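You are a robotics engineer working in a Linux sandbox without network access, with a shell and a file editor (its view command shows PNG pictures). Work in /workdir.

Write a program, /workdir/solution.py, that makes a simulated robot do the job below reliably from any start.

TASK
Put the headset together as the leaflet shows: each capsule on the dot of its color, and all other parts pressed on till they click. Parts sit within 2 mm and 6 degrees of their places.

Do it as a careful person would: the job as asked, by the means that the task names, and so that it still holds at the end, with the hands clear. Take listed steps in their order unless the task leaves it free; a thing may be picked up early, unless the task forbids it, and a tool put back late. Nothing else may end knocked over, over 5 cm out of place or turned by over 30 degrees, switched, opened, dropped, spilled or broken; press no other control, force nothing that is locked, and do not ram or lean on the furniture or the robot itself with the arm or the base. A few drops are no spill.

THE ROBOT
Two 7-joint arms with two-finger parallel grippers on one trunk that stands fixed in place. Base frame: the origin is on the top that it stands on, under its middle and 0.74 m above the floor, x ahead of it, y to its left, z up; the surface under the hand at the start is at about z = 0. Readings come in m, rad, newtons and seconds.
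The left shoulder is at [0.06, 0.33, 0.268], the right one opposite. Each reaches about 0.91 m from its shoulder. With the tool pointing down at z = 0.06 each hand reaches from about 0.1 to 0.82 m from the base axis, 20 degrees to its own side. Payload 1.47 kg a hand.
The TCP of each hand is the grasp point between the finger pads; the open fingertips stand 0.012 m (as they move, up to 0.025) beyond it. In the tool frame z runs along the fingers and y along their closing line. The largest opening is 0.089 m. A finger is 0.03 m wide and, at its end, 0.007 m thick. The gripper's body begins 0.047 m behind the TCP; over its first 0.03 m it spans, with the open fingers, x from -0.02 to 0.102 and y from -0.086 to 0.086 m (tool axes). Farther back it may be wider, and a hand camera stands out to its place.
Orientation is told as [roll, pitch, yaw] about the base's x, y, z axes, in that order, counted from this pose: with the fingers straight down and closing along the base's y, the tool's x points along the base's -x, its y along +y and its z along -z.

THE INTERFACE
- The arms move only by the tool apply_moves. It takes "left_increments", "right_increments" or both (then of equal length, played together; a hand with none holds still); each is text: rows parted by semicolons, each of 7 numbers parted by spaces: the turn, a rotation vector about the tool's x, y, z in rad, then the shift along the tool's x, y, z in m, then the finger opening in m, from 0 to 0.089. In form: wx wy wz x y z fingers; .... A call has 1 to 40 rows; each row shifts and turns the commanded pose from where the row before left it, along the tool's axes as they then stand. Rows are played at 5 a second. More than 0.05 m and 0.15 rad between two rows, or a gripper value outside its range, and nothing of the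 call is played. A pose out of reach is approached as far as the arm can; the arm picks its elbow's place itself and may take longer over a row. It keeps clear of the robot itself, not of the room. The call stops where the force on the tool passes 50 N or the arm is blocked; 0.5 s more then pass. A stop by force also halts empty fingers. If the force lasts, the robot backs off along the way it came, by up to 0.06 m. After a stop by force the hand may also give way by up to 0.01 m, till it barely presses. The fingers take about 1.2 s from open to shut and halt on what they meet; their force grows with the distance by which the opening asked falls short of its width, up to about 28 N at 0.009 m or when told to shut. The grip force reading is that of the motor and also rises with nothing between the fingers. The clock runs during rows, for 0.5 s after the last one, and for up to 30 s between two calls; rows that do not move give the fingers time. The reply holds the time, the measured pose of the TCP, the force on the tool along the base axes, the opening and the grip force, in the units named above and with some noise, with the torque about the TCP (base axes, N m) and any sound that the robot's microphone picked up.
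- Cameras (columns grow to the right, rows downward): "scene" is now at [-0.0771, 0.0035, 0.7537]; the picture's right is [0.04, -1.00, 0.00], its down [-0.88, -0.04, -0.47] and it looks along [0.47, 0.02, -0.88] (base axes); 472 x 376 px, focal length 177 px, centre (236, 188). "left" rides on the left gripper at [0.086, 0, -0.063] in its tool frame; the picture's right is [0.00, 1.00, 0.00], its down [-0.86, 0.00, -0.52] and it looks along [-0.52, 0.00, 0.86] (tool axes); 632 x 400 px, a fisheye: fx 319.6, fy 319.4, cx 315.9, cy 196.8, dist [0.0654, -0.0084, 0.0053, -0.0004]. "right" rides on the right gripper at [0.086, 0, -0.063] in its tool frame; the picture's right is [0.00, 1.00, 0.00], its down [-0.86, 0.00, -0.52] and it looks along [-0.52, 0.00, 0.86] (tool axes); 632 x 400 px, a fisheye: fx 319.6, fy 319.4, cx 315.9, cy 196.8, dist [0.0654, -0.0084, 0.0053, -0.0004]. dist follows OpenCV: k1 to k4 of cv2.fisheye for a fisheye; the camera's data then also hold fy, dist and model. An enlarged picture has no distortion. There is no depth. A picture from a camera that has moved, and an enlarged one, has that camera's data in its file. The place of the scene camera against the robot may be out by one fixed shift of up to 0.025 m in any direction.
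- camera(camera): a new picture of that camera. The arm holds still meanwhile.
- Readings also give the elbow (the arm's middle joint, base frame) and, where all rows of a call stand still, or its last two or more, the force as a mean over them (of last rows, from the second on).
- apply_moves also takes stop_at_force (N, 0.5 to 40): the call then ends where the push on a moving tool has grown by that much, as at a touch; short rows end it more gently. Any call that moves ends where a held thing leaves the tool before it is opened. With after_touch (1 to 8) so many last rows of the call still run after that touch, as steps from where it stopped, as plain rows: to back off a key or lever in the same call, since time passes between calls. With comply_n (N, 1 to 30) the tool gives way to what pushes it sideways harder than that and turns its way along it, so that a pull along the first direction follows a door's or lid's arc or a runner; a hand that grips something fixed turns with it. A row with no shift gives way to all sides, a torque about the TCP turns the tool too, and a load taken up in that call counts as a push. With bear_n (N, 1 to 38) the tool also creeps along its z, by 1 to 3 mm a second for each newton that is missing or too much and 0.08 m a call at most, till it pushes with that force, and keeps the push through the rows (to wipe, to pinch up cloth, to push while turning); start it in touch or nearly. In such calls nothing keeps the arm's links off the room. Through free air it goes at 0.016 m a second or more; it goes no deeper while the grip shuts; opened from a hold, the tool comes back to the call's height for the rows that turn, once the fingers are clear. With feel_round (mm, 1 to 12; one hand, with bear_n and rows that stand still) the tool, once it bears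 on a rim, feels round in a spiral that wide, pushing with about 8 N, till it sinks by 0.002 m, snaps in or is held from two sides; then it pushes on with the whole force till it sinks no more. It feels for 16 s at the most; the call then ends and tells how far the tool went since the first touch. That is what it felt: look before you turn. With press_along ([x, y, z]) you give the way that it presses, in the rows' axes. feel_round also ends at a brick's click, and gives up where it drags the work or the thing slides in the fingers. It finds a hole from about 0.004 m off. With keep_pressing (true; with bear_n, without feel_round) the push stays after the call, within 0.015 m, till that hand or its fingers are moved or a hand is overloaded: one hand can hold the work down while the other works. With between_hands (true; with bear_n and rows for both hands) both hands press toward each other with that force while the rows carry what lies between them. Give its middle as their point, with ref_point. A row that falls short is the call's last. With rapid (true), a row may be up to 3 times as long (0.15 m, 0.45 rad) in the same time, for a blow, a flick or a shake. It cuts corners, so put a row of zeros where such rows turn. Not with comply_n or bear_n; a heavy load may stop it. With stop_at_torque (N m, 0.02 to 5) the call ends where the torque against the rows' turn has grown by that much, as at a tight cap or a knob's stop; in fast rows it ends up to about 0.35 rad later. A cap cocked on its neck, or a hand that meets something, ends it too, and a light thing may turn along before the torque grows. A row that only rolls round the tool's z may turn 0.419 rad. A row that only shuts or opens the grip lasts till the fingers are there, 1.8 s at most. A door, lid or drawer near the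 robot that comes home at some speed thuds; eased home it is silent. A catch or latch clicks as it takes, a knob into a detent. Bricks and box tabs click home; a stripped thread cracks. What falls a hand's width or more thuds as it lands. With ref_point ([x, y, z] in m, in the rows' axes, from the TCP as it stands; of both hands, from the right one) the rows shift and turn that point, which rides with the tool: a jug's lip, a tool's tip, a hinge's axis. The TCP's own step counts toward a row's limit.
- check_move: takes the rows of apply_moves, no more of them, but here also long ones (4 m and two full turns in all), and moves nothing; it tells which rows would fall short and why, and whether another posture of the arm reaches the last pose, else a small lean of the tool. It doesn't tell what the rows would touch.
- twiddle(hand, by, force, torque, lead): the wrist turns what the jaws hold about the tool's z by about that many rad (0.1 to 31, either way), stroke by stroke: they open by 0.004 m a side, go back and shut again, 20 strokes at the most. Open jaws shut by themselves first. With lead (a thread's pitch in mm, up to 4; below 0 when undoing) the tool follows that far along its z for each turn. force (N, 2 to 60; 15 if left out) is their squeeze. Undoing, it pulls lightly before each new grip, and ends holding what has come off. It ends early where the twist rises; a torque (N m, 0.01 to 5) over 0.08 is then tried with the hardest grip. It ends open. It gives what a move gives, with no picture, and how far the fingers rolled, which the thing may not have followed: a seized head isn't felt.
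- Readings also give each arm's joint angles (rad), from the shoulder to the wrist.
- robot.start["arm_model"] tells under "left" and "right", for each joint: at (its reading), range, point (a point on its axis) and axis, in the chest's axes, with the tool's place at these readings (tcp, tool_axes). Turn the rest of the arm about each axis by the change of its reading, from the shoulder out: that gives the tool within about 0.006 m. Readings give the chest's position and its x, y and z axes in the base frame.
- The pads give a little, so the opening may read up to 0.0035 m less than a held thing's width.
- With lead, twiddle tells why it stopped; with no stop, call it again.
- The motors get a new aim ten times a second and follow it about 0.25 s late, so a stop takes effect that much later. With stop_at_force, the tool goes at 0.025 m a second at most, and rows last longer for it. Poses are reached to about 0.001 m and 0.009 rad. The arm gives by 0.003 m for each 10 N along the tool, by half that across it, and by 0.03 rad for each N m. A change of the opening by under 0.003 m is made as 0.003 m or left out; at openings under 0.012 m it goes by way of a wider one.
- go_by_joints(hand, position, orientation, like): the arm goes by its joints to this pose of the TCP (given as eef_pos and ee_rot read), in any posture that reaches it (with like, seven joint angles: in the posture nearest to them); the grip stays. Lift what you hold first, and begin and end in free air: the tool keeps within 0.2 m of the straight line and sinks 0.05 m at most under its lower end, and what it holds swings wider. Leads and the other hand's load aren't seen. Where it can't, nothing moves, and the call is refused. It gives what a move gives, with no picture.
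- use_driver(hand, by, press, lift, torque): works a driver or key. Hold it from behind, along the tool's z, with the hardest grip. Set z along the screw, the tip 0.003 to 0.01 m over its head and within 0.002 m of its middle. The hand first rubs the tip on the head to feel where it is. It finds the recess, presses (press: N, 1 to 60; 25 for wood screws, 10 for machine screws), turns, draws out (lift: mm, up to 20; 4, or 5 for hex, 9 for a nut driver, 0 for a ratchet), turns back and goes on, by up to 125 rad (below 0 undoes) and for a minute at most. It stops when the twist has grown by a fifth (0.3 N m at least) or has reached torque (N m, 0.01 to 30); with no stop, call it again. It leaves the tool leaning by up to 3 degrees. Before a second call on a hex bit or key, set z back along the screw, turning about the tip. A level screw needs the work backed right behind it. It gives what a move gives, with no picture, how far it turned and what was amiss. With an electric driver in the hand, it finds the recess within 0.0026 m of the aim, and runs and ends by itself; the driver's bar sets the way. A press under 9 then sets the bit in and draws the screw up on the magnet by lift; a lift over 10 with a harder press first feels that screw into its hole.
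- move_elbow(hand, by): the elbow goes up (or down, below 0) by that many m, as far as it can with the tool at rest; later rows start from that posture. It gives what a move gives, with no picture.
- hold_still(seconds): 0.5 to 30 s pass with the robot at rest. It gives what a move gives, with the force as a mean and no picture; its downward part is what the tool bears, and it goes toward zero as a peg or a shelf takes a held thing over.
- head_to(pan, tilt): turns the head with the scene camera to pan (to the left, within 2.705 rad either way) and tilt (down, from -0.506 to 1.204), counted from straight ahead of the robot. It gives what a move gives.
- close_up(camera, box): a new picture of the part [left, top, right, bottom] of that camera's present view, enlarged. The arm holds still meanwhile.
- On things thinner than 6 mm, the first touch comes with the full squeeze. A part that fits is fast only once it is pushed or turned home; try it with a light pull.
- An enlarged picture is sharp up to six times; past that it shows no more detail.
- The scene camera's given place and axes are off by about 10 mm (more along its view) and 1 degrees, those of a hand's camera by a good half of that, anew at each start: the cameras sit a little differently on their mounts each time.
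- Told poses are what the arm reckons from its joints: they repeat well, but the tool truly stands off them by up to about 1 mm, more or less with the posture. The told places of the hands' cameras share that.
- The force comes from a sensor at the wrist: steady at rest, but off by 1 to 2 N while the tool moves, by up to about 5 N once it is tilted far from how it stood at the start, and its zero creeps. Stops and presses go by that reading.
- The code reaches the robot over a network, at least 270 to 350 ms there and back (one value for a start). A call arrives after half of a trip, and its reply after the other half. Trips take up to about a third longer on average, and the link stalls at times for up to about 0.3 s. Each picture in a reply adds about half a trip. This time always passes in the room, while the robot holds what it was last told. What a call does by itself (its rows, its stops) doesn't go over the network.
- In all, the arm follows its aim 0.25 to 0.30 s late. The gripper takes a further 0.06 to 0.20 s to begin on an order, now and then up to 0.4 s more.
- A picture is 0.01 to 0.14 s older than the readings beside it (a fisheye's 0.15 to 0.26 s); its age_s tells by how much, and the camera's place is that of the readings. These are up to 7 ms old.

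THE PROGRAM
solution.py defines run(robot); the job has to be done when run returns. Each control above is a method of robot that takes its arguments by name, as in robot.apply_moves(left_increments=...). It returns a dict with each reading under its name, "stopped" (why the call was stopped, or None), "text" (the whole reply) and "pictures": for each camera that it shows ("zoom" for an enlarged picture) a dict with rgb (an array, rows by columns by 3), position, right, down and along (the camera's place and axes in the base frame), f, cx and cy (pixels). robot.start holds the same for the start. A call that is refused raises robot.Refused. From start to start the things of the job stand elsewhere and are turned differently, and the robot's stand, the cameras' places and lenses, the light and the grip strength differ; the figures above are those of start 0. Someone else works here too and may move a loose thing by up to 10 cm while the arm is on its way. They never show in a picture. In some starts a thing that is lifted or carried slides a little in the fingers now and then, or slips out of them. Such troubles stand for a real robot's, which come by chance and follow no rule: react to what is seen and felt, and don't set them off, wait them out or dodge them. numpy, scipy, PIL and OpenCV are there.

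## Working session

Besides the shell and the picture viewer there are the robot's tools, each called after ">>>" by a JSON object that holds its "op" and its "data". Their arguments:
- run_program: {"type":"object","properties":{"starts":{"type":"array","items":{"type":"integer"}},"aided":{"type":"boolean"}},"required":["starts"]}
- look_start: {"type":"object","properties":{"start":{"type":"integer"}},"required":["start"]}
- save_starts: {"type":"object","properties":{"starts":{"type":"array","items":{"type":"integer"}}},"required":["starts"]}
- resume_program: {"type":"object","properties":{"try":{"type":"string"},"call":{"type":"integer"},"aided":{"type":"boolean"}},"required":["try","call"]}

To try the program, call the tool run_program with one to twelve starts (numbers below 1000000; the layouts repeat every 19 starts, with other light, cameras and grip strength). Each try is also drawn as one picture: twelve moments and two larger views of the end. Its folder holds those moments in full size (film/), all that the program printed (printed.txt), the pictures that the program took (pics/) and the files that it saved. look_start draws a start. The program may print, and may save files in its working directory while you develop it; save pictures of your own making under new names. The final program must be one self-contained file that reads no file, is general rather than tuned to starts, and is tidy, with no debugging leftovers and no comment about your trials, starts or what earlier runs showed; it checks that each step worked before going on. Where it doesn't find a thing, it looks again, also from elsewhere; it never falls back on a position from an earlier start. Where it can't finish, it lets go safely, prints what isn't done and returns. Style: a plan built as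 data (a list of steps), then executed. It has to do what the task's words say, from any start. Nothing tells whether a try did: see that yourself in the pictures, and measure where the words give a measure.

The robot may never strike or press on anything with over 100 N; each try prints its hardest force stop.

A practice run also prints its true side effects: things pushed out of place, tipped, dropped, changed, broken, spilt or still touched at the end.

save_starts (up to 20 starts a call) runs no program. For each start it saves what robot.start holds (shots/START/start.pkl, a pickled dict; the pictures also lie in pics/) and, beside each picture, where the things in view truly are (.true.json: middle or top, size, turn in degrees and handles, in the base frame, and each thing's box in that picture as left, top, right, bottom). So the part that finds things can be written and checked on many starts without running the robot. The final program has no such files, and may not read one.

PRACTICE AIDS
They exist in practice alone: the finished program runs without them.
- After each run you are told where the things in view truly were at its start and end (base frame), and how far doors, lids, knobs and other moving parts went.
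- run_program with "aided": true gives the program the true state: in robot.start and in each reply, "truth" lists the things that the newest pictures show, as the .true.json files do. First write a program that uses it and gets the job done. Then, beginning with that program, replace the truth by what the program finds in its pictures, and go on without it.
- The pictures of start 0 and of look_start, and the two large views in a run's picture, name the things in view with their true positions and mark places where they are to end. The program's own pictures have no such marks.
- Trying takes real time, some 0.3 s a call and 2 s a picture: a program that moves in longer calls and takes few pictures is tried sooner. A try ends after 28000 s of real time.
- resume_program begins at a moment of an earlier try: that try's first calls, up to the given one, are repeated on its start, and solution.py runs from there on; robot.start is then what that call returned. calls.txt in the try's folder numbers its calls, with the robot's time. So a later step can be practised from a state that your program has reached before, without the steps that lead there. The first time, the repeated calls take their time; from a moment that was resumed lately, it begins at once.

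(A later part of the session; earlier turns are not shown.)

```bash
cd /workdir; ls; ls -d runs/047* 2>/dev/null || ls -d */047* ; wc -l src/*
```

```text
build.sh
dev
mont.py
pics
runs
shots
solution.py
src
start0
tab.py
xlib.py
runs/047_start300
runs/047_start301
runs/047_start302
runs/047_start303
runs/047_start304
runs/047_start305
runs/047_start306
runs/047_start307
runs/047_start308
runs/047_start309
runs/047_start310
runs/047_start311
  255 src/s1_geom.py
  254 src/s2_fit.py
  261 src/s3_parts.py
  298 src/s4_hand.py
   95 src/s5_room.py
  195 src/s6_bench.py
  144 src/s7_survey.py
  354 src/s8_work.py
   46 src/s9_plan.py
 1902 total
```

```bash
cd /workdir; cat src/s7_survey.py src/s9_plan.py
```

```text
# ----------------------------------------------------------------------------
# Searching the table with the hands' cameras
# ----------------------------------------------------------------------------

class Survey:
    def __init__(self, bench):
        self.bench, room = bench, bench.room
        spots = np.array(list(itertools.product(np.arange(-200, 900, 30), np.arange(-900, 900, 30), [0.0])))
        self.spots = spots[(room.sight_gap(spots) > 0) & (room.wall_gap(spots) > -45)]
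        self.stations = [(hand, pose) for hand in bench.hands for pose in itertools.starmap(
            hand.polar, itertools.product(np.radians(np.arange(-140, 141, 20)), (270, 390, 510), [300],
                                          (-1.6, -0.8, 0, 0.8, 1.6), (0.2, 0.54)))
                      if (pose.p[0] > 100 or abs(pose.p[1]) > abs(hand.base[1]))
                      and bench.cost(hand, pose, WIDEST, NO_POSTS) < 1]
        self.cover = np.array([self.shown(pose * hand.camera) for hand, pose in self.stations])
        self.visits = np.zeros(len(self.stations))

    def shown(self, camera):
        """How well a picture from this place shows each spot: 0 to 1."""
        q = camera.inverse()(self.spots)
        off_axis = np.abs(q[:, :2] + [0, 0.1] * q[:, 2:]).max(1) / np.maximum(q[:, 2], 1)
        cover = np.clip((0.6 - off_axis) / 0.2, 0, 1) * np.clip((620 - np.linalg.norm(q, axis=1)) / 150, 0, 1)
        cover[cover > 0] *= in_sight(camera.p, self.spots[cover > 0], self.bench.room.sight_gap, 800)
        return cover

    def find_all(self):
        """Looks from place after place until nothing is missing, first where it was last."""
        unseen = {thing: np.ones(len(self.spots)) for thing in self.bench.things}
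        for _ in range(16):
            missing = [thing for thing in self.bench.loose() if not thing.found]
            if not missing:
                return
            interest = 0
            for thing in missing:
                apart = np.linalg.norm(self.spots - thing.pose.p, axis=1)
                interest += unseen[thing] * (np.exp(-(apart / 130) ** 2) + 0.1 * np.exp(-(apart / 450) ** 4))
            detour = np.array([hand.detour(pose) for hand, pose in self.stations])
            best = np.argmax(self.cover @ interest / (1 + detour / 2000) / (1 + self.visits))
            self.visits[best] += 1
            hand, pose = self.stations[best]
            hand.asked = WIDEST
            if self.bench.travel(hand, pose):
                self.study(hand.look())
                for thing in missing:
                    unseen[thing] *= 1 - 0.93 * self.cover[best]
            else:
                self.visits[best] += 10
        missing = [thing for thing in self.bench.loose() if not thing.found]
        for thing in missing:
            thing.lose(thing.pose)
        if missing:
            raise Setback("not found: " + ", ".join(thing.kind.name for thing in missing))

    def study(self, view):
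        """Checks the known things that a picture shows, and searches it for the missing ones."""
        bench, middle = self.bench, view.on_table(view.size / 2)
        view.shows_table = view.blank(bench.room.sight_gap, 800)
        whole = copy.copy(view)
        for thing in sorted(bench.loose(), key=lambda thing: (thing is not bench.frame, not thing.found)):
            if thing.found and not thing.fallen and self.in_view(view, thing, thing.pose):
                self.adopt(view, thing, [thing.measure(view, thing.pose, 5)], 0.4)
            if not thing.found and not thing.fallen:
                spans, step = [300, 300, 0, 0, 0, np.pi * (thing.kind.lever > 0)], 3 + thing.kind.lever / 20
                guesses = thing.match(view).search(Pose(middle), spans, step, keep=6)
                self.adopt(view, thing, [thing.measure(view, guess, 5) for guess in guesses], 0.52)
            if thing.found:
                view.blank(lambda points, posts=thing.posts(): post_gap(points, posts), 40)
        for thing in bench.loose():
            if not thing.found and thing.fallen:
                sifted = whole.sifted(self.others(thing), thing.colour_mask(view))
                guesses = thing.guess_fallen(sifted, middle, [300, 300, 0], 3)
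                self.adopt(view, thing, self.settled(whole, thing, guesses), 0.5)

    def others(self, thing):
        return [other for other in self.bench.loose() if other.found and other is not thing]

    def viewpoints(self, thing, earlier):
        """Ways to look at a thing from close by, at a slant and not as in the earlier views."""
        bench, posts, middle = self.bench, self.bench.posts(thing), Pose(thing.pose(thing.middle.p))
        for hand, yaw, lean in itertools.product(bench.hands, np.arange(24) * np.pi / 12, LEANS[1:4]):
            place = (Pose.leaning((0, 0, 0), yaw, lean) * Pose([-10, 0, 96])).shifted(-UP * HOVER)
            sight = (place * hand.camera).R[:, 2]
            hidden = post_gap(middle.p - np.outer([20, 30, 40], sight), posts).min() < 5
            alike = sum(max(0, sight @ view.place.R[:, 2] - 0.6) for view in earlier)
            cost = bench.cost(hand, middle * place, WIDEST, posts) + bench.chance.uniform(0, 1)
            if cost < np.inf:
                yield Way(cost + 4 * lean + 3 * hidden + 10 * alike, hand, Grip(None, place), middle)

    def examine(self, thing):
        """Looks at a fallen thing from two sides, to tell how it lies."""
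        views = []
        for _ in range(2):
            hand = self.bench.approach(list(self.viewpoints(thing, views))).hand
            hand.set_fingers(WIDEST)
            views.append(hand.look())
        view, *view.companions = views
        sifted = view.sifted(self.others(thing))
        guesses = thing.guess_fallen(sifted, thing.pose(thing.middle.p), [24, 24, 12], 2.4)
        self.adopt(view, thing, self.settled(view, thing, guesses), 0.45, by_looks=False)
        if not thing.found:
            thing.mistaken.append(thing.pose.p)
        thing.fallen = not thing.found or askew(thing.pose)

    def settled(self, view, thing, guesses):
        """Fits for a fallen thing: flat on the table and, where something may hold it up, as it is."""
        fits = []
        for guess in guesses:
            free = thing.measure_freely(view, guess, 2)
            posts = thing.posts(free.pose)
            gap = min(footprint_gap(posts, self.bench.posts(thing)), self.bench.room.clearance(posts))
            if askew(free.pose) and (gap < 3 or thing.kind.lever and free.pose.tilt > 1):
                fits.append(free._replace(quality=free.quality - 0.04))
            fits.append(thing.measure(view, thing.at_rest(free.pose, view.place.p), 3))
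        return fits

    def in_view(self, view, thing, pose):
        points = thinned(pose(thing.rim()), 40)
        clear = view.within(view.project(points)) & view.unblocked(points)
        return clear.mean() > 0.7 and view.scale(pose.p) > 0.8

    def could_be(self, thing, pose):
        """Whether there is room for the thing at this pose."""
        bench, frame = self.bench, self.bench.frame
        if not thing.fallen:
            return thing is frame or footprint_gap(thing.posts(pose), bench.posts(thing)) > -4
        twins = [frame.pose * frame.seat(step) for step in frame.parts if step.kind is thing.kind]
        twins += [other.pose for other in self.others(thing) if other.kind is thing.kind]
        return -6 < thing.lowest(pose) < 38 and bench.room.wall_gap(pose.p) > -70 and all(
            np.linalg.norm(twin(thing.middle.p) - pose(thing.middle.p)) > 15 for twin in twins)

    def adopt(self, view, thing, fits, least, by_looks=True):
        """Takes the fit with the most to show for it that is clear and possible, and looks right."""
        thing.found = False
        for fit in sorted(fits, key=lambda fit: -fit.quality * fit.count ** 0.1):
            doubts = sum(np.linalg.norm(fit.pose.p - spot) < 10 for spot in thing.mistaken)
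            if (fit.quality > least + 0.1 * doubts and self.could_be(thing, fit.pose)
                    and self.in_view(view, thing, fit.pose)
                    and (not by_looks or thing.looks_right(view, fit.pose))):
                thing.pose, thing.found = fit.pose, True
                break
        for other in self.bench.loose():
            if thing.found and other is not thing and not (thing.fallen or other.fallen):
                other.found &= footprint_gap(thing.posts(), other.posts()) > -4

# ----------------------------------------------------------------------------
# The plan, in the leaflet's order
# ----------------------------------------------------------------------------

class Step:
    def __init__(self, action, kind=None, seat=None):
        self.action, self.kind, self.seat = action, kind, seat

    def __str__(self):
        if self.kind:
            return f"{self.kind.name} onto the {self.seat}"
        return self.action.__name__.replace("_", " ")


PLAN = [
    Step(Job.get_bearings),
    Step(Job.lay_out_frame),
    Step(Job.mount, BLUE_CAPSULE, "blue dot"),
    Step(Job.mount, RED_CAPSULE, "red dot"),
    Step(Job.mount, GRILLE, "blue dot"),
    Step(Job.mount, GRILLE, "red dot"),
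    Step(Job.mount, CUSHION, "blue dot"),
    Step(Job.mount, CUSHION, "red dot"),
    Step(Job.mount, BOOM, "peg"),
    Step(Job.mount, FOAM, "pin"),
    Step(Job.withdraw),
]
TRIES_PER_STEP = 20


def run(robot):
    job, tries = Job(robot, PLAN), dict.fromkeys(PLAN, 0)
    while job.left_to_do() and tries[job.left_to_do()[0]] < TRIES_PER_STEP:
        step = job.left_to_do()[0]
        tries[step] += 1
        try:
            job.take_stock()
            step.action(job, step)
            job.done.add(step)
            print("done:", step)
        except (Setback, robot.Refused) as setback:
            print(f"setback at {step}: {setback}")
    if job.left_to_do():
        print("not done:", "; ".join(map(str, job.left_to_do())))
        with contextlib.suppress(Setback, robot.Refused):
            job.let_go()
```

```bash
cd /workdir; cat src/s8_work.py
```

```text
# ----------------------------------------------------------------------------
# The work
# ----------------------------------------------------------------------------

EASY, AWKWARD = 3.0, 8.0


class Job:
    def __init__(self, robot, plan):
        self.robot, self.plan, self.done = robot, plan, set()
        self.bench, self.survey, self.frame = Bench(robot), None, None

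    def left_to_do(self):
        return [step for step in self.plan if step not in self.done]

    def get_bearings(self, _):
        bench, views = self.bench, []
        for hand in bench.hands:
            hand.calibrate()
            fingers = fingers_shape(WIDEST, 4), hand.first_pose * SIDEWAYS
            views.append(View(straightened(hand.lens), hand.first_pose * hand.camera, [fingers]))
        bench.room = Room(self.robot.start["pictures"]["scene"], bench.hands, views)
        middle = Pose(np.mean([hand.first_pose.p for hand in bench.hands], axis=0) * [0.8, 0.8, 0])
        self.frame = bench.frame = Frame(middle)
        bench.things = [self.frame, *(Thing(step.kind, middle) for step in self.plan if step.kind)]
        self.survey = Survey(bench)

    def lay_out_frame(self, _):
        """Moves the frame only if a seat on it could not be worked at where it lies."""
        if self.frame_cost(self.frame.pose) > AWKWARD:
            self.shift(self.frame)

    def mount(self, step):
        if step not in self.frame.parts:
            self.place(self.fetch(step), step)
        self.press(step)

    def withdraw(self, _):
        for hand in self.bench.hands:
            if hand.pose.p[2] < 200:
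                hand.asked = WIDEST
                rest = hand.polar(hand.bearing(hand.pose.p), 360, 280)
                if not self.bench.travel(hand, rest):
                    hand.rise(80)

    def take_stock(self):
        """Gets both hands empty and off the table, finds what is missing, and stands up what fell."""
        for hand in self.bench.hands:
            if hand.pose.p[2] < 68:
                if not hand.load and hand.opening - hand.asked > 1:
                    hand.set_fingers(hand.opening + 8)
                hand.rise(90 - hand.pose.p[2])
            if hand.load:
                hand.load.fallen |= hand.load is not self.frame
                self.put_down(hand, hand.load_pose if self.frame.found else hand.load.pose)
        if not self.survey:
            return
        for _ in range(6):
            self.survey.find_all()
            thing = next((thing for thing in self.bench.loose() if thing.fallen), None)
            if not thing:
                return
            self.survey.examine(thing)
            step = self.left_to_do()[0]
            if thing.found and self.frame.has_on_seat(step, thing):
                self.frame.note(step, thing)
            elif thing.found and thing.fallen:
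                self.put_down(self.pick(thing, functools.partial(self.bench.rescues, thing)), thing.pose)
        raise Setback(f"the {thing.kind.name} does not stand upright yet")

    def let_go(self):
        """Lowers whatever is held till it rests, and lifts the hands away."""
        for hand in self.bench.hands:
            if hand.load:
                hand.sink(hand.grip.place.p[2] - 2, 4, stride=3)
                self.release(hand)
            hand.rise(max(0, 150 - hand.pose.p[2]))

    # Choosing how

    def seat_costs(self, step, part, frame_pose, posts):
        """What it costs to seat the part, for each hand and grip."""
        seat = frame_pose * self.frame.seat(step)
        if self.bench.room.clearance(part.posts(seat)) < 4:
            return []
        return [Way(cheapest(self.bench.ways(hand, grip, part, seat, posts, slack=6)), hand, grip, seat)
                for hand in self.bench.hands for grip in grips(part.kind.holds[:1])]

    def frame_cost(self, pose):
        """What the most awkward of the remaining parts would cost with the frame at this pose."""
        cost = 0
        for step in self.left_to_do():
            if step.kind and cost < np.inf:
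                cost = max(cost, cheapest(self.seat_costs(step, Thing(step.kind, pose), pose, NO_POSTS)))
        return cost

    def fetch(self, step):
        """Gets a hand to hold a part for the step, in a grip in which it can seat it."""
        bench, frame = self.bench, self.frame
        seat = frame.pose * frame.seat(step)
        part = min((thing for thing in bench.loose() if thing.kind is step.kind),
                   key=lambda thing: np.linalg.norm(thing.pose.p - seat.p))
        if cheapest(self.seat_costs(step, part, frame.pose, frame.posts())) > AWKWARD + 2:
            self.shift(frame)
        for other in bench.loose():
            gap = footprint_gap(part.posts(frame.pose * frame.seat(step)), other.posts())
            if other not in (frame, part) and (gap < 6 or gap < 20 and cheapest(
                    self.seat_costs(step, part, frame.pose, bench.posts(part))) > AWKWARD + 2):
                self.shift(other)
        seatings = self.seat_costs(step, part, frame.pose, bench.posts(part))

        def picks(pose):
            return [way._replace(cost=way.cost + seating.cost - cheapest(seatings))
                    for seating in seatings if seating.cost < np.inf
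                    for way in bench.ways(seating.hand, seating.grip, part, pose, bench.posts(part))]

        if cheapest(picks(part.pose)) > AWKWARD:
            self.shift(part, lambda pose: cheapest(picks(pose)))
        return self.pick(part, picks)

    def shift(self, thing, cost_there=None):
        """Moves a thing to a free place nearby from where the work is easy, if there is a way."""
        bench, posts, plans = self.bench, self.bench.posts(thing), []
        cost_there = cost_there or (self.frame_cost if thing is self.frame else lambda pose: 0)
        picks = sorted((bench.ways(hand, grip, thing, thing.pose, posts) for hand in bench.hands
                        for grip in grips(thing.kind.holds[1:], LEANS[:3])), key=cheapest)
        places = ((pose, cost_there(pose)) for pose in bench.free_places(thing, thing.pose))
        for pose, cost in itertools.islice(((pose, cost) for pose, cost in places if cost < EASY), 30):
            for ways in filter(None, picks[:5]):
                put = cheapest(bench.ways(ways[0].hand, ways[0].grip, thing, pose, posts))
                plans.append((cheapest(ways) + put + cost + np.linalg.norm(pose.p - thing.pose.p) / 150,
                              ways[0], pose))
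        cost, way, pose = min(plans, key=lambda plan: plan[0], default=(np.inf, None, None))
        if cost < np.inf:
            self.put_down(self.pick(thing, lambda at: bench.ways(way.hand, way.grip, thing, at, posts)), pose)

    # Handling

    def pick(self, thing, ways_at):
        """Looks at the thing from close by, grips it, measures how it is held, and lifts it."""
        bench, name, ways = self.bench, thing.kind.name, ways_at(thing.pose)
        if not ways:
            self.shift(min((other for other in bench.loose() if other is not thing), default=thing,
                           key=lambda other: footprint_gap(thing.posts(), other.posts())))
            raise Setback(f"the fingers had no room by the {name}")
        planned = bench.approach(ways)
        hand, hold, lay_askew = planned.hand, planned.grip.hold, askew(thing.pose)

        def measure(seen, reach):
            if lay_askew:
                return seen.measure_freely(hand.look(), thing.pose, reach)
            return seen.measure(hand.look(), thing.pose, reach, hold.at)

        hand.set_fingers(hold.width + 14)
        fit = measure(thing, 4 if lay_askew else 12)
        if fit.quality < (0.35 if lay_askew else 0.45):
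            thing.mistaken.append(thing.pose.p)
            thing.lose(thing.pose)
            raise hand.setback(planned.goal, f"the {name} is not where it was")
        thing.pose = fit.pose
        way = min((way for way in ways_at(thing.pose) if way.hand is hand and way.grip.hold is hold
                   and (planned.goal.inverse() * way.goal).angle < 0.4),
                  key=lambda way: way.cost + 10 * (planned.goal.inverse() * way.goal).angle, default=None)
        if not way:
            raise Setback(f"the {name} needs another grip")
        hand.descend(way.goal)
        hand.set_fingers(hold.squeeze)
        hand.set_fingers(hold.squeeze)
        thing.pose = way.pose
        fit = measure(thing.squeezed(way.grip, hand.opening), 4)
        if not -11 < hand.opening - hold.width < 9 or fit.quality < 0.3 and not lay_askew:
            hand.set_fingers(hold.width + 14)
            raise hand.setback(way.goal, f"the grip on the {name} is not right")
        place = (fit.pose if fit.quality >= 0.3 else thing.pose).inverse() * hand.pose
        grip = way.grip._replace(place=place, quality=fit.quality)
        hand.load, hand.grip = thing, righted(thing, grip) if lay_askew else grip
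        thing.fallen, thing.clicked, thing.presses = lay_askew, False, 0
        hand.rise(HOVER)
        return hand

    def release(self, hand):
        hand.load = None
        hand.set_fingers(hand.grip.hold.width + 6)
        hand.rise(HOVER)

    def put_down(self, hand, near):
        """Sets the held thing on the table; if it comes to rest too soon, once more elsewhere."""
        bench, thing = self.bench, hand.load
        ways = [way._replace(cost=way.cost + np.linalg.norm(pose.p - near.p) / 20
                             + abs(wrap(pose.yaw - near.yaw)) * thing.kind.lever / 12)
                for pose in itertools.islice(bench.free_places(thing, near), 30)
                for way in bench.ways(hand, hand.grip, thing, pose, bench.posts(), slack=6)]
        for _ in range(2):
            way = bench.approach(ways)
            hand.sink(way.goal.p[2] - 1, 4, stride=2.5)
            if hand.load_pose.p[2] < 12:
                thing.pose = way.pose
                self.release(hand)
                return
            hand.shunned.append(way.goal)
        thing.lose(way.pose)
        self.release(hand)
        raise Setback(f"the {thing.kind.name} did not come down to the table")

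    def held_pose(self, hand, view):
        """Where the picture shows the held part, which may droop a little about the pads."""
        part, pivot = hand.load.squeezed(hand.grip, hand.opening), Pose(hand.load.kind.mounting.pivot)
        match = Match((view, part.shape.around(pivot.p, 200)), axes=turn(UP * hand.pose.yaw))
        guess, long = hand.load_pose * pivot, part.kind.lever > 0
        fit = match.locate(guess, [0, 0, 0, 0, 0.2 * long, 0], [2, 2, 0, 0, 0.05 * long, 0.03 * long], 0.6, 1)
        if (np.linalg.norm(fit.pose.p - guess.p) > 1.3 or fit.pose.tilt > 0.15
                or fit.quality < 0.6 * hand.grip.quality):
            raise Setback(f"the {part.kind.name} has slid in the fingers")
        return fit.pose * pivot.inverse()

    def inspect(self, hand, view, seat):
        """Measures where the frame lies, and checks the part that was last put on this seat."""
        frame = self.frame
        fit = frame.measure(view, frame.pose, 12, frame.seats[seat])
        if fit.quality < 0.4:
            frame.found = False
            raise hand.setback(hand.pose, "the frame is not where it was")
        frame.pose = fit.pose
        for step, part in [item for item in frame.parts.items() if item[0].seat == seat][-1:]:
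            if not part.clicked:
                self.check_part(hand, view, step)

    def clarity_on_seat(self, view, step):
        """How clearly the picture shows the step's part on its seat: 0 to 1."""
        seat = self.frame.pose * self.frame.seat(step)
        unpressed = seat.shifted(UP * bool(step.kind.mounting.forces))
        view.blockers.append((FRAME.shape, self.frame.pose))
        fit = self.frame.parts[step].measure(view, unpressed, 4, radius=32)
        view.blockers.pop()
        return fit.quality * (math.hypot(*(fit.pose.p - seat.p)[:2]) < 2.5)

    def check_part(self, hand, view, step):
        """A part counts as lost once two looks in a row have not shown it on its seat.

        One that does not click has no other check, so it has to show more clearly.
        """
        part, least = self.frame.parts[step], 0.35 if step.kind.mounting.forces else 0.55
        doubted, part.doubted = part.doubted, self.clarity_on_seat(view, step) < least
        if part.doubted and doubted:
            self.undo(step)
            raise Setback(f"the {part.kind.name} is not on the {step.seat}")
        if part.doubted:
            raise hand.setback(hand.pose, f"the {part.kind.name} does not show clearly on the {step.seat}")

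    def undo(self, step):
        """Counts the step's part as fallen, so that it is looked for, taken up and put on anew."""
        self.frame.parts[step].lose(self.frame.pose * self.frame.seat(step))
        self.frame.note(step, None)
        self.done.discard(step)

    def place(self, hand, step):
        """Lowers the held part onto its seat, and lets go if it went down as far as it should."""
        bench, frame, part = self.bench, self.frame, hand.load
        for _ in range(3):
            seat = frame.pose * frame.seat(step)
            way = bench.approach(bench.ways(hand, hand.grip, part, seat, bench.posts(), slack=6), ahead=30)
            view = hand.look()
            held = self.held_pose(hand, view)
            view.blockers.append((part.shape, held))
            self.inspect(hand, view, step.seat)
            local = frame.measure(view, frame.pose, 1, frame.seats[step.seat], part.own_posts[0, 2] + 6).pose
            target = local * frame.seat(step) * seat.inverse() * way.pose
            goal = target * Pose.level([*held.p[:2], hand.load_pose.p[2]], held.yaw).inverse() * hand.pose
            hand.line_up(Pose.level(goal.p + UP * part.kind.mounting.lead, goal.yaw))
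            if self.lower(hand, Pose.level(goal.p, goal.yaw), target):
                frame.note(step, part)
                self.release(hand)
                return
            hand.rise(HOVER)
        raise hand.setback(goal, f"the {part.kind.name} does not go onto the {step.seat}")

    def lower(self, hand, goal, target):
        """Tells whether the part goes down onto its seat.

        If it slides out of the fingers on the way, the look before pressing tells where it is.
        """
        try:
            return (self.lower_soft if hand.load.soft else self.lower_hard)(hand, goal, target)
        except Setback:
            if hand.load:
                raise
            return True

    def lower_hard(self, hand, goal, target):
        """A hard part hops about on the rim of its seat until it drops in.

        The arm moves in whole millimetres, so each hop also leans the hand a little.
        """
        mounting = hand.load.kind.mounting
        for spread in np.linspace(0, 0.6, 14):
            hand.sink(goal.p[2] + 0.8 * bool(mounting.forces), 4)
            if hand.load.clicked or hand.pose.p[2] - goal.p[2] < mounting.play:
                return True
            above = hand.pose.shifted(UP * 3)
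            dither = self.bench.chance.normal(0, [spread, spread, 0, 0.007, 0.007, 0])
            aim = target.nudged(dither) * target.inverse() * goal
            hand.play([above, *[aim.at_height(above.p[2])] * 3])
        return False

    def lower_soft(self, hand, goal, target):
        """A soft part goes on in a grip so light that it is round.

        It may slide up or down in the fingers then, so only a picture tells how far it went.
        """
        part = hand.load
        hand.set_fingers(part.kind.mounting.ease)
        for _ in range(2):
            if not hand.sink(goal.p[2] + 0.8, 4) or part.clicked:
                break
        if part.clicked or self.seen_height(hand, target) < part.kind.mounting.play:
            return True
        hand.set_fingers(hand.grip.hold.squeeze)
        return False

    def seen_height(self, hand, target):
        """How far above its place the picture shows the held part."""
        match = hand.load.squeezed(hand.grip, hand.opening).match(hand.look())
        guess = hand.load_pose.at_height(target.p[2] + 8)
        return match.search(guess, [1, 1, 12, 0, 0, 0], 0.5)[0].p[2] - target.p[2]

    def press(self, step):
        """Checks the part on its seat and, if it is one that clicks, presses until it does."""
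        bench, frame, part, mounting = self.bench, self.frame, self.frame.parts[step], step.kind.mounting
        seat = frame.pose * frame.seat(step)
        _, hand, grip, pose = bench.approach(
            [way for hand in bench.hands for grip in grips([mounting.press])
             for way in bench.ways(hand, grip, part, seat, bench.posts(), slack=0)], ahead=30)
        hand.set_fingers(mounting.press.squeeze)
        view = hand.look()
        if part.doubted or self.clarity_on_seat(view, step) < 0.55:
            self.inspect(hand, view, step.seat)
        if part.clicked or not mounting.forces:
            return
        goal, clicks = frame.pose * frame.seat(step) * seat.inverse() * pose * grip.place, hand.clicks
        hand.descend(goal)
        for force in mounting.forces:
            if hand.clicks == clicks:
                hand.sink(goal.p[2] - 10 - 0.5 * force, force)
        hand.rise(HOVER)
        # A third press comes only after a close look has shown it in place: it went home unheard.
        part.presses += 1
        part.clicked = hand.clicks > clicks or part.presses > 2
        frame.note(step, part)
        if not part.clicked:
            if part.presses > 1:
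                self.undo(step)
            raise hand.setback(goal, f"the {part.kind.name} has not clicked")
```

```bash
cd /workdir; ls runs/047_start303 runs/047_start304; head -40 runs/047_start303/printed.txt; echo; head -40 runs/047_start304/printed.txt; ls runs/047_start303/pics | head -60; cat src/s3_parts.py
```

```text
runs/047_start303:
calls.txt
film
film.png
pics
printed.txt
solution.py

runs/047_start304:
calls.txt
film
film.png
pics
printed.txt
solution.py
done: get bearings
setback at lay out frame: the frame is not where it was
setback at lay out frame: not found: frame
setback at lay out frame: the frame is not where it was
setback at lay out frame: no hand gets there
setback at lay out frame: no hand gets there
setback at lay out frame: the frame is not where it was
setback at lay out frame: not found: frame
setback at lay out frame: not found: frame
setback at lay out frame: not found: frame
setback at lay out frame: not found: frame
setback at lay out frame: not found: frame
setback at lay out frame: not found: frame
setback at lay out frame: not found: frame
setback at lay out frame: not found: frame
setback at lay out frame: not found: frame
setback at lay out frame: not found: frame
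setback at lay out frame: not found: frame, grille
setback at lay out frame: not found: frame
setback at lay out frame: not found: frame
setback at lay out frame: not found: frame
not done: lay out frame; blue capsule onto the blue dot; red capsule onto the red dot; grille onto the blue dot; grille onto the red dot; cushion onto the blue dot; cushion onto the red dot; boom onto the peg; foam onto the pin; withdraw

done: get bearings
done: lay out frame
done: blue capsule onto the blue dot
done: red capsule onto the red dot
done: grille onto the blue dot
done: grille onto the red dot
done: cushion onto the blue dot
setback at cushion onto the red dot: the cushion is not where it was
setback at cushion onto the red dot: the cushion does not stand upright yet
setback at cushion onto the red dot: the cushion does not stand upright yet
setback at cushion onto the red dot: not found: cushion
setback at cushion onto the red dot: not found: cushion
setback at cushion onto the red dot: not found: cushion
setback at cushion onto the red dot: not found: cushion
setback at cushion onto the red dot: not found: cushion
setback at cushion onto the red dot: not found: cushion
setback at cushion onto the red dot: not found: cushion
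setback at cushion onto the red dot: not found: cushion
setback at cushion onto the red dot: not found: cushion
setback at cushion onto the red dot: not found: cushion
setback at cushion onto the red dot: not found: cushion
setback at cushion onto the red dot: not found: cushion
setback at cushion onto the red dot: not found: cushion
setback at cushion onto the red dot: not found: cushion
setback at cushion onto the red dot: not found: cushion
setback at cushion onto the red dot: not found: cushion
setback at cushion onto the red dot: not found: cushion
not done: cushion onto the red dot; boom onto the peg; foam onto the pin; withdraw
000_left.json
000_left.png
000_right.json
000_right.png
000_scene.json
000_scene.png
003_zoom.json
003_zoom.png
007_zoom.json
007_zoom.png
012_zoom.json
012_zoom.png
018_zoom.json
018_zoom.png
023_zoom.json
023_zoom.png
035_zoom.json
035_zoom.png
047_zoom.json
047_zoom.png
057_zoom.json
057_zoom.png
075_zoom.json
075_zoom.png
081_zoom.json
081_zoom.png
1003_zoom.json
1003_zoom.png
1012_zoom.json
1012_zoom.png
101_zoom.json
101_zoom.png
1022_zoom.json
1022_zoom.png
1042_zoom.json
1042_zoom.png
1046_zoom.json
1046_zoom.png
1059_zoom.json
1059_zoom.png
1064_zoom.json
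1064_zoom.png
1082_zoom.json
1082_zoom.png
1086_zoom.json
1086_zoom.png
1101_zoom.json
1101_zoom.png
1106_zoom.json
1106_zoom.png
1111_zoom.json
1111_zoom.png
1116_zoom.json
1116_zoom.png
1121_zoom.json
1121_zoom.png
112_zoom.json
112_zoom.png
1135_zoom.json
1135_zoom.png
# ----------------------------------------------------------------------------
# The headset. The frame's origin lies between its cups, y runs toward the band;
# a loose part's origin is the middle of its underside (for the boom, of its block).
# ----------------------------------------------------------------------------

CUPS = [(-50, 0), (50, 0)]
PEG = (-84, -27.1)
PIN = (52, -73.7)
BOOM_ARM = [(-0.3, -6), (1.1, -22.45), (6.3, -38.5), (16.5, -53.25), (32.45, -65.9), (46, -71.3)]

CAPSULE_SHAPE = (Shape().lathe([(0, 0), (14, 0), (14, 15.9), (13, 16.9), (0, 16.9)])
                 .ring(10.5, 17.05).ring(4.1, 17.05, count=36))
GRILLE_SHAPE = Shape().lathe([(0, 13.6), (20.1, 13.6), (20.1, 0.9), (21, 0), (23.5, 0), (23.5, 15.1),
                              (22, 16.6), (0, 16.6)])
CUSHION_SHAPE = Shape().lathe(
    [(25.1, 0), (26, 0), (27.55, 0.95), (27.95, 4.2), (28.7, 8.8), (28.15, 12.5), (27.15, 15.05),
     (25.2, 16.6), (22, 17), (19, 16.6), (16.55, 15.35), (16, 13.4), (16.15, 8.3), (25.1, 8.3)],
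    smooth=range(1, 12))
FOAM_SHAPE = Shape().lathe([(0, 0), (9.5, 0), (10.45, 13.75), (9.55, 17.5), (8.45, 20.55),
                            (6.85, 22.3), (4.5, 23.4), (0, 23.4)], smooth=range(2, 7))
BOOM_SHAPE = (Shape().prism(rectangle(0, 0, 8, 8), 0, 12.9, 0.9, 0.6, crease=False)
              .prism(strip(BOOM_ARM, 2.9), 0, 8.8)
              .lathe([(0, 0), (8.5, 0), (8.5, 8.9), (7.5, 9.9), (4.45, 9.9), (4.45, 22.85),
                      (3.45, 23.85), (0, 23.85)], PIN, count=36))


def on_band(first, last, count, radius=73.6):
    """Points along the band between two angles (degrees)."""
    return radial(np.radians(np.linspace(first, last, count)))[:, :2] * radius + [0, 87.7]


def frame_shape():
    shape = Shape().prism(strip(on_band(6.5, 173.5, 15), 2.5), 0.3, 17.9, 2.5, 0.4, crease=False)
    shape.prism(strip(on_band(54, 126, 7, 68.2), 3), 0.5, 18.1, 2.5)
    shape.prism([(-72.35, -4.9), (-89.55, -19.95), (-92.35, -23.55), (-93, -28.55), (-90.9, -33.1),
                 (-86.7, -35.8), (-81.45, -35.8), (-58.85, -20.9)], 0.6, 2, 1.1)
    shape.prism(rectangle(*PEG, 3.8, 2.4), 1, 9.4, 0.7, 0.5)
    for cup in CUPS:
        shape.lathe([(0, 0.4), (25.45, 0.4), (25.45, 8.3), (20, 8.9), (20, 12.7), (18.8, 13.9),
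                     (15.45, 13.9), (14.45, 12.9), (14.45, 5.1), (0, 5.1)], cup)
        shape.ring(11, 5.15, cup)
        shape.prism(rectangle(cup[0], 29.7, 7.8, 9.7), -0.5, 8.2, bevel=0.9, crease=False)
    return shape


def posts_along(line, count, radius, top):
    line = np.array(line, float)
    at = np.linspace(0, len(line) - 1, count)
    xs, ys = (np.interp(at, np.arange(len(line)), values) for values in line.T)
    return [(x, y, radius, top) for x, y in zip(xs, ys)]


# Where to grip a thing: the middle of the pads (x, y, height of the fingertips), the hand's
# yaws, the thing's width there, the opening to ask for, and how unsafe the hold is.
Hold = namedtuple("Hold", "at yaws width squeeze risk", defaults=(0,))
# How a part goes on: the height of its underside when it is home, how far above that it may come
# to rest unpressed, the height from which it is lowered straight, from where the fingertips press
# it, with which forces in turn, the opening at which a soft part is round enough to go on, and
# the point between the pads about which it droops.
Mounting = namedtuple("Mounting", "home play lead press forces ease pivot", defaults=(None, (0, 0, 0)))
# `patch` lies where the thing has its colour; `posts` fill the room that it takes up.
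# `lever` is about half its length, or 0 if it is round.
# A part is mounted in its first hold; the others serve to shift it.
Kind = namedtuple("Kind", "name shape colour patch posts lever holds mounting")

ACROSS = np.array([-np.pi / 2, np.pi / 2])
FIRM = (24, 32, 38)


def round_holds(height, width, squeeze):
    return [Hold((0, 0, tips), [0], width, squeeze) for tips in (height, 2)]


def capsule(colour):
    return Kind(f"{colour} capsule", CAPSULE_SHAPE, colour, circle(12.2, 16.9), [(0, 0, 14, 17)], 0,
                round_holds(10, 28, 16), Mounting(5.1, 4, 12, Hold((0, 0, 21), [0], 20, 20), ()))


BLUE_CAPSULE, RED_CAPSULE = capsule("blue"), capsule("red")
GRILLE = Kind("grille", GRILLE_SHAPE, "grey", circle(19, 16.6), [(0, 0, 23.5, 16.6)], 0,
              round_holds(6, 47, 35), Mounting(9.0, 3.3, 9, Hold((0, 0, 21), [0], 20, 20), FIRM))
CUSHION = Kind("cushion", CUSHION_SHAPE, "black", circle(22, 17), [(0, 0, 28.7, 17)], 0,
               round_holds(5, 57.4, 49),
               Mounting(19.0, 3.3, 10, Hold((0, 0, 21), [0], 36, 36), FIRM, ease=53.5))
FOAM = Kind("foam", FOAM_SHAPE, "orange", circle(3, 15), [(0, 0, 10.5, 23.4)], 0,
            round_holds(4, 20.9, 16),
            Mounting(12.8, 6, 17, Hold((0, 0, 28), [0], 0, 0), (9, 16, 24), ease=19.5))
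BOOM = Kind("boom", BOOM_SHAPE, None, None,
            [(0, 0, 9.5, 12.4), (*PIN, 8.5, 10), (*PIN, 4.5, 24), *posts_along(BOOM_ARM, 16, 3.3, 8.7)], 45,
            [Hold((0, -17, 2), ACROSS, 15.8, 0), Hold((0, 0, 2), ACROSS, 15.8, 0),
             Hold((*PIN, 2), np.radians([-42, -22, -2, 138, 158, 178]), 17, 0, risk=4)],
            Mounting(2.8, 3.6, 10, Hold((0, -8, 17), ACROSS, 0, 0), FIRM, pivot=(0, -4.5, 7.8)))
BAND_HOLDS = [Hold((*on_band(angle, angle, 1, radius)[0], 3), np.radians(angle) + ACROSS, width, 0)
              for angle, radius, width in ((90, 70.3, 12.5), (28, 72.8, 7), (152, 72.8, 7))]
FRAME = Kind("frame", frame_shape(), None, None,
             [(*PEG, 4.5, 10), (*PEG, 9, 3), (-73, -17, 11, 3),
              *posts_along(on_band(-45, 225, 19), 48, 4, 18),
              *posts_along(on_band(54, 126, 7, 68), 12, 4, 18),
              *((x, y, radius, 14) for x, _ in CUPS for y, radius in ((0, 25.5), (30, 12)))],
             80, [BAND_HOLDS[0], *BAND_HOLDS], None)


def passes_for(colour, shades):
    """Whether shades, given as shares of the table's colour, could go by this name."""
    red, green, blue = np.moveaxis(shades, -1, 0)
    yellowness = (green - blue) / np.maximum(red - blue, 0.01)
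    return {"blue": red < 0.8 * blue,
            "red": (blue < 0.78 * red) & (yellowness < 0.28),
            "orange": (blue < 0.35 * red) & (abs(yellowness - 0.4) < 0.11),
            "black": shades.max(-1) < 0.48,
            "grey": (green > 0.55) & (shades.min(-1) > 0.73 * shades.max(-1))}[colour]


def footprint_gap(posts, others):
    """The gap on the table between two sets of posts."""
    apart = np.linalg.norm(posts[:, None, :2] - others[:, :2], axis=2)
    return (apart - posts[:, None, 2] - others[:, 2]).min(initial=1000)


def askew(pose):
    return pose.tilt > 0.1 or pose.p[2] > 3


class Thing:
    """A thing on the table. While it is not `found`, its pose is where it was last.

    One that has `fallen` may lie any way up, and on other things.
    """

    def __init__(self, kind, pose):
        self.kind, self.shape, self.own_posts = kind, kind.shape, np.array(kind.posts, float)
        self.pose, self.found, self.fallen, self.mistaken = pose, False, False, []
        self.clicked, self.doubted, self.presses = False, False, 0
        self.soft = bool(kind.mounting and kind.mounting.ease)
        self.middle = Pose(np.mean([extreme(kind.shape.edges[:, :3], 0) for extreme in (np.min, np.max)], 0))
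        self.spins = [Pose.level((0, 0, 0), yaw)
                      for yaw in ([0] if kind.lever else np.arange(24) * np.pi / 12)]

    def lose(self, near):
        self.pose, self.found, self.fallen = Pose(near.p * [1, 1, 0]), False, True
        self.doubted = False

    def lowest(self, pose):
        return pose(self.shape.edges[:, :3])[:, 2].min()

    def posts(self, pose=None):
        pose, (_, _, radius, top) = pose or self.pose, self.own_posts.T
        middles = pose(self.own_posts[:, [0, 1, 3]] * [1, 1, 0.5])
        rise = top / 2 * abs(math.cos(pose.tilt)) + radius * math.sin(pose.tilt)
        return np.c_[middles[:, :2], radius, middles[:, 2] + rise]

    def rim(self):
        """Points round its underside, in its own axes."""
        return np.vstack([circle(radius, 0, 6) + [x, y, 0] for x, y, radius, _ in self.own_posts])

    def squeezed(self, grip, opening):
        """A copy whose shape is as flat as the fingers make it, if it is soft."""
        flat, across = copy.copy(self), grip.place.R[:, 1]
        if self.soft:
            flat.shape, dent = copy.copy(self.shape), max(0, 0.975 - opening / grip.hold.width)
            flat.shape.squash = np.eye(3) - np.outer(across, across) * dent
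        return flat

    def match(self, view, at=(0, 0, 0), radius=250):
        shape = self.shape.around(at, radius)
        return Match(*((each, shape) for each in (view, *view.companions)),
                     lever=min(self.kind.lever, radius) or 20)

    def measure(self, view, guess, reach, at=(0, 0), radius=250):
        """Fits it, or its part round `at`, within `reach` of a guess and on the guess's level."""
        centre, turns = Pose([*at[:2], 0]), (self.kind.lever > 0 or guess.tilt > 1) and radius > 40
        fit = self.match(view, centre.p, radius).locate(
            guess * centre, [reach, reach, 0, 0, 0, turns * reach / 80], [3, 3, 0, 0, 0, turns * 0.04],
            step=min(2, reach / 2), tries=1 + 2 * (reach > 5))
        return fit._replace(pose=fit.pose * centre.inverse())

    def measure_freely(self, view, guess, reach):
        """Fits it within `reach` of a guess, at whatever height and tilt."""
        match, turns = self.match(view, self.middle.p), np.array([1, 1, self.kind.lever > 0])
        match.axes = guess.R
        fit = match.locate(guess * self.middle, [reach] * 3 + [*turns * reach / 60],
                           [10] * 3 + [*turns * 0.2], tries=1)
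        return fit._replace(pose=fit.pose * self.middle.inverse())

    def guess_fallen(self, view, near, spans, step):
        """How it may lie near a point: leaning on something, on its side or upside down."""
        match, lever = self.match(view, self.middle.p), self.kind.lever
        if lever:
            tilts = [(0, 0, 0), *(radial(np.arange(4) * np.pi / 2) * 13 / lever), (0, np.pi, 0)]
        else:
            tilts = [(0, tilt, 0) for tilt in (0, 0.2, 0.4, 0.6, 0.8, 1.57, 2.4, 2.65, 2.9, np.pi)]
        for tilt in tilts:
            lying = Pose(R=turn(tilt)) * self.middle.inverse()
            start = Pose([*near[:2], spans[2] - self.lowest(lying)], lying.R)
            match.lever = lever or 0.1 + (4 + 0.4 * self.own_posts[0, 2]) * math.sin(tilt[1])
            for pose in match.search(start, [*spans, 0, 0, np.pi], step + lever / 20, keep=2):
                yield pose * self.middle.inverse()

    def at_rest(self, pose, eye):
        """The like pose flat on the table, on one side or another, in the same line of sight."""
        tip = unit(np.cross(UP, pose.R[:, 2])) * (round(pose.tilt / (np.pi / 2)) * np.pi / 2 - pose.tilt)
        pose = (pose * self.middle).nudged(np.r_[0, 0, 0, tip]) * self.middle.inverse()
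        sight = pose(self.middle.p) - eye
        return pose.shifted(-sight * self.lowest(pose) / sight[2])

    def colour_mask(self, view):
        """Where in the picture it could be, going by its colour; grey is too like the table."""
        if self.kind.colour in (None, "grey"):
            return 1
        return cv2.dilate(passes_for(self.kind.colour, view.shades()).astype(np.uint8), np.ones((21, 21)))

    def looks_right(self, view, pose):
        name, table = self.kind.colour, view.colour(circle(45, 0) + pose.p * [1, 1, 0])
        return not name or passes_for(name, view.colour(pose(self.kind.patch)) / table)


class Frame(Thing):
    """The frame, and the parts that have been put on it in the steps of the plan."""

    def __init__(self, pose):
        super().__init__(FRAME, pose)
        self.seats = {"peg": PEG, "pin": np.add(PEG, PIN)}
        self.parts = {}

    def lose(self, near):
        """It is too wide to tip over."""
        super().lose(near)
        self.fallen = False

    def seat(self, step):
        return Pose([*self.seats[step.seat], step.kind.mounting.home])

    def has_on_seat(self, step, part):
        """Whether a part lies at its seat for the step, pressed home or not."""
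        miss = (self.pose * self.seat(step)).inverse() * part.pose
        return (part.kind is step.kind and step not in self.parts and math.hypot(*miss.p[:2]) < 4
                and abs(miss.p[2]) < part.kind.mounting.play
                and (miss.angle if part.kind.lever else miss.tilt) < 0.15)

    def note(self, step, part):
        """Notes that the step's part is on its seat now, or with None that it is not."""
        self.parts = {done: on for done, on in {**self.parts, step: part}.items() if on}
        self.shape = Shape().join(FRAME.shape)
        for done, on in self.parts.items():
            self.shape.join(on.shape, self.seat(done).p, edges=on.clicked)
        self.own_posts = np.vstack([FRAME.posts, *(on.posts(self.seat(done))
                                                   for done, on in self.parts.items())])

    def looks_right(self, view, pose):
        """The cups alone fit either way round, so the band has to show. Reads the dots, if bare."""
        if self.measure(view, pose, 1, on_band(90, 90, 1)[0], 90).quality < 0.4:
            return False
        if self.parts:
            return True
        dots = np.array([view.colour(pose(circle(5, 5.1) + [*cup, 0])) for cup in CUPS])
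        blueness = (dots[:, 2] - dots[:, 0]) / (dots[:, 2] + dots[:, 0] + 1)
        if np.ptp(blueness) > 0.4:
            self.seats.update({"blue dot": CUPS[blueness.argmax()], "red dot": CUPS[blueness.argmin()]})
        return np.ptp(blueness) > 0.4
```

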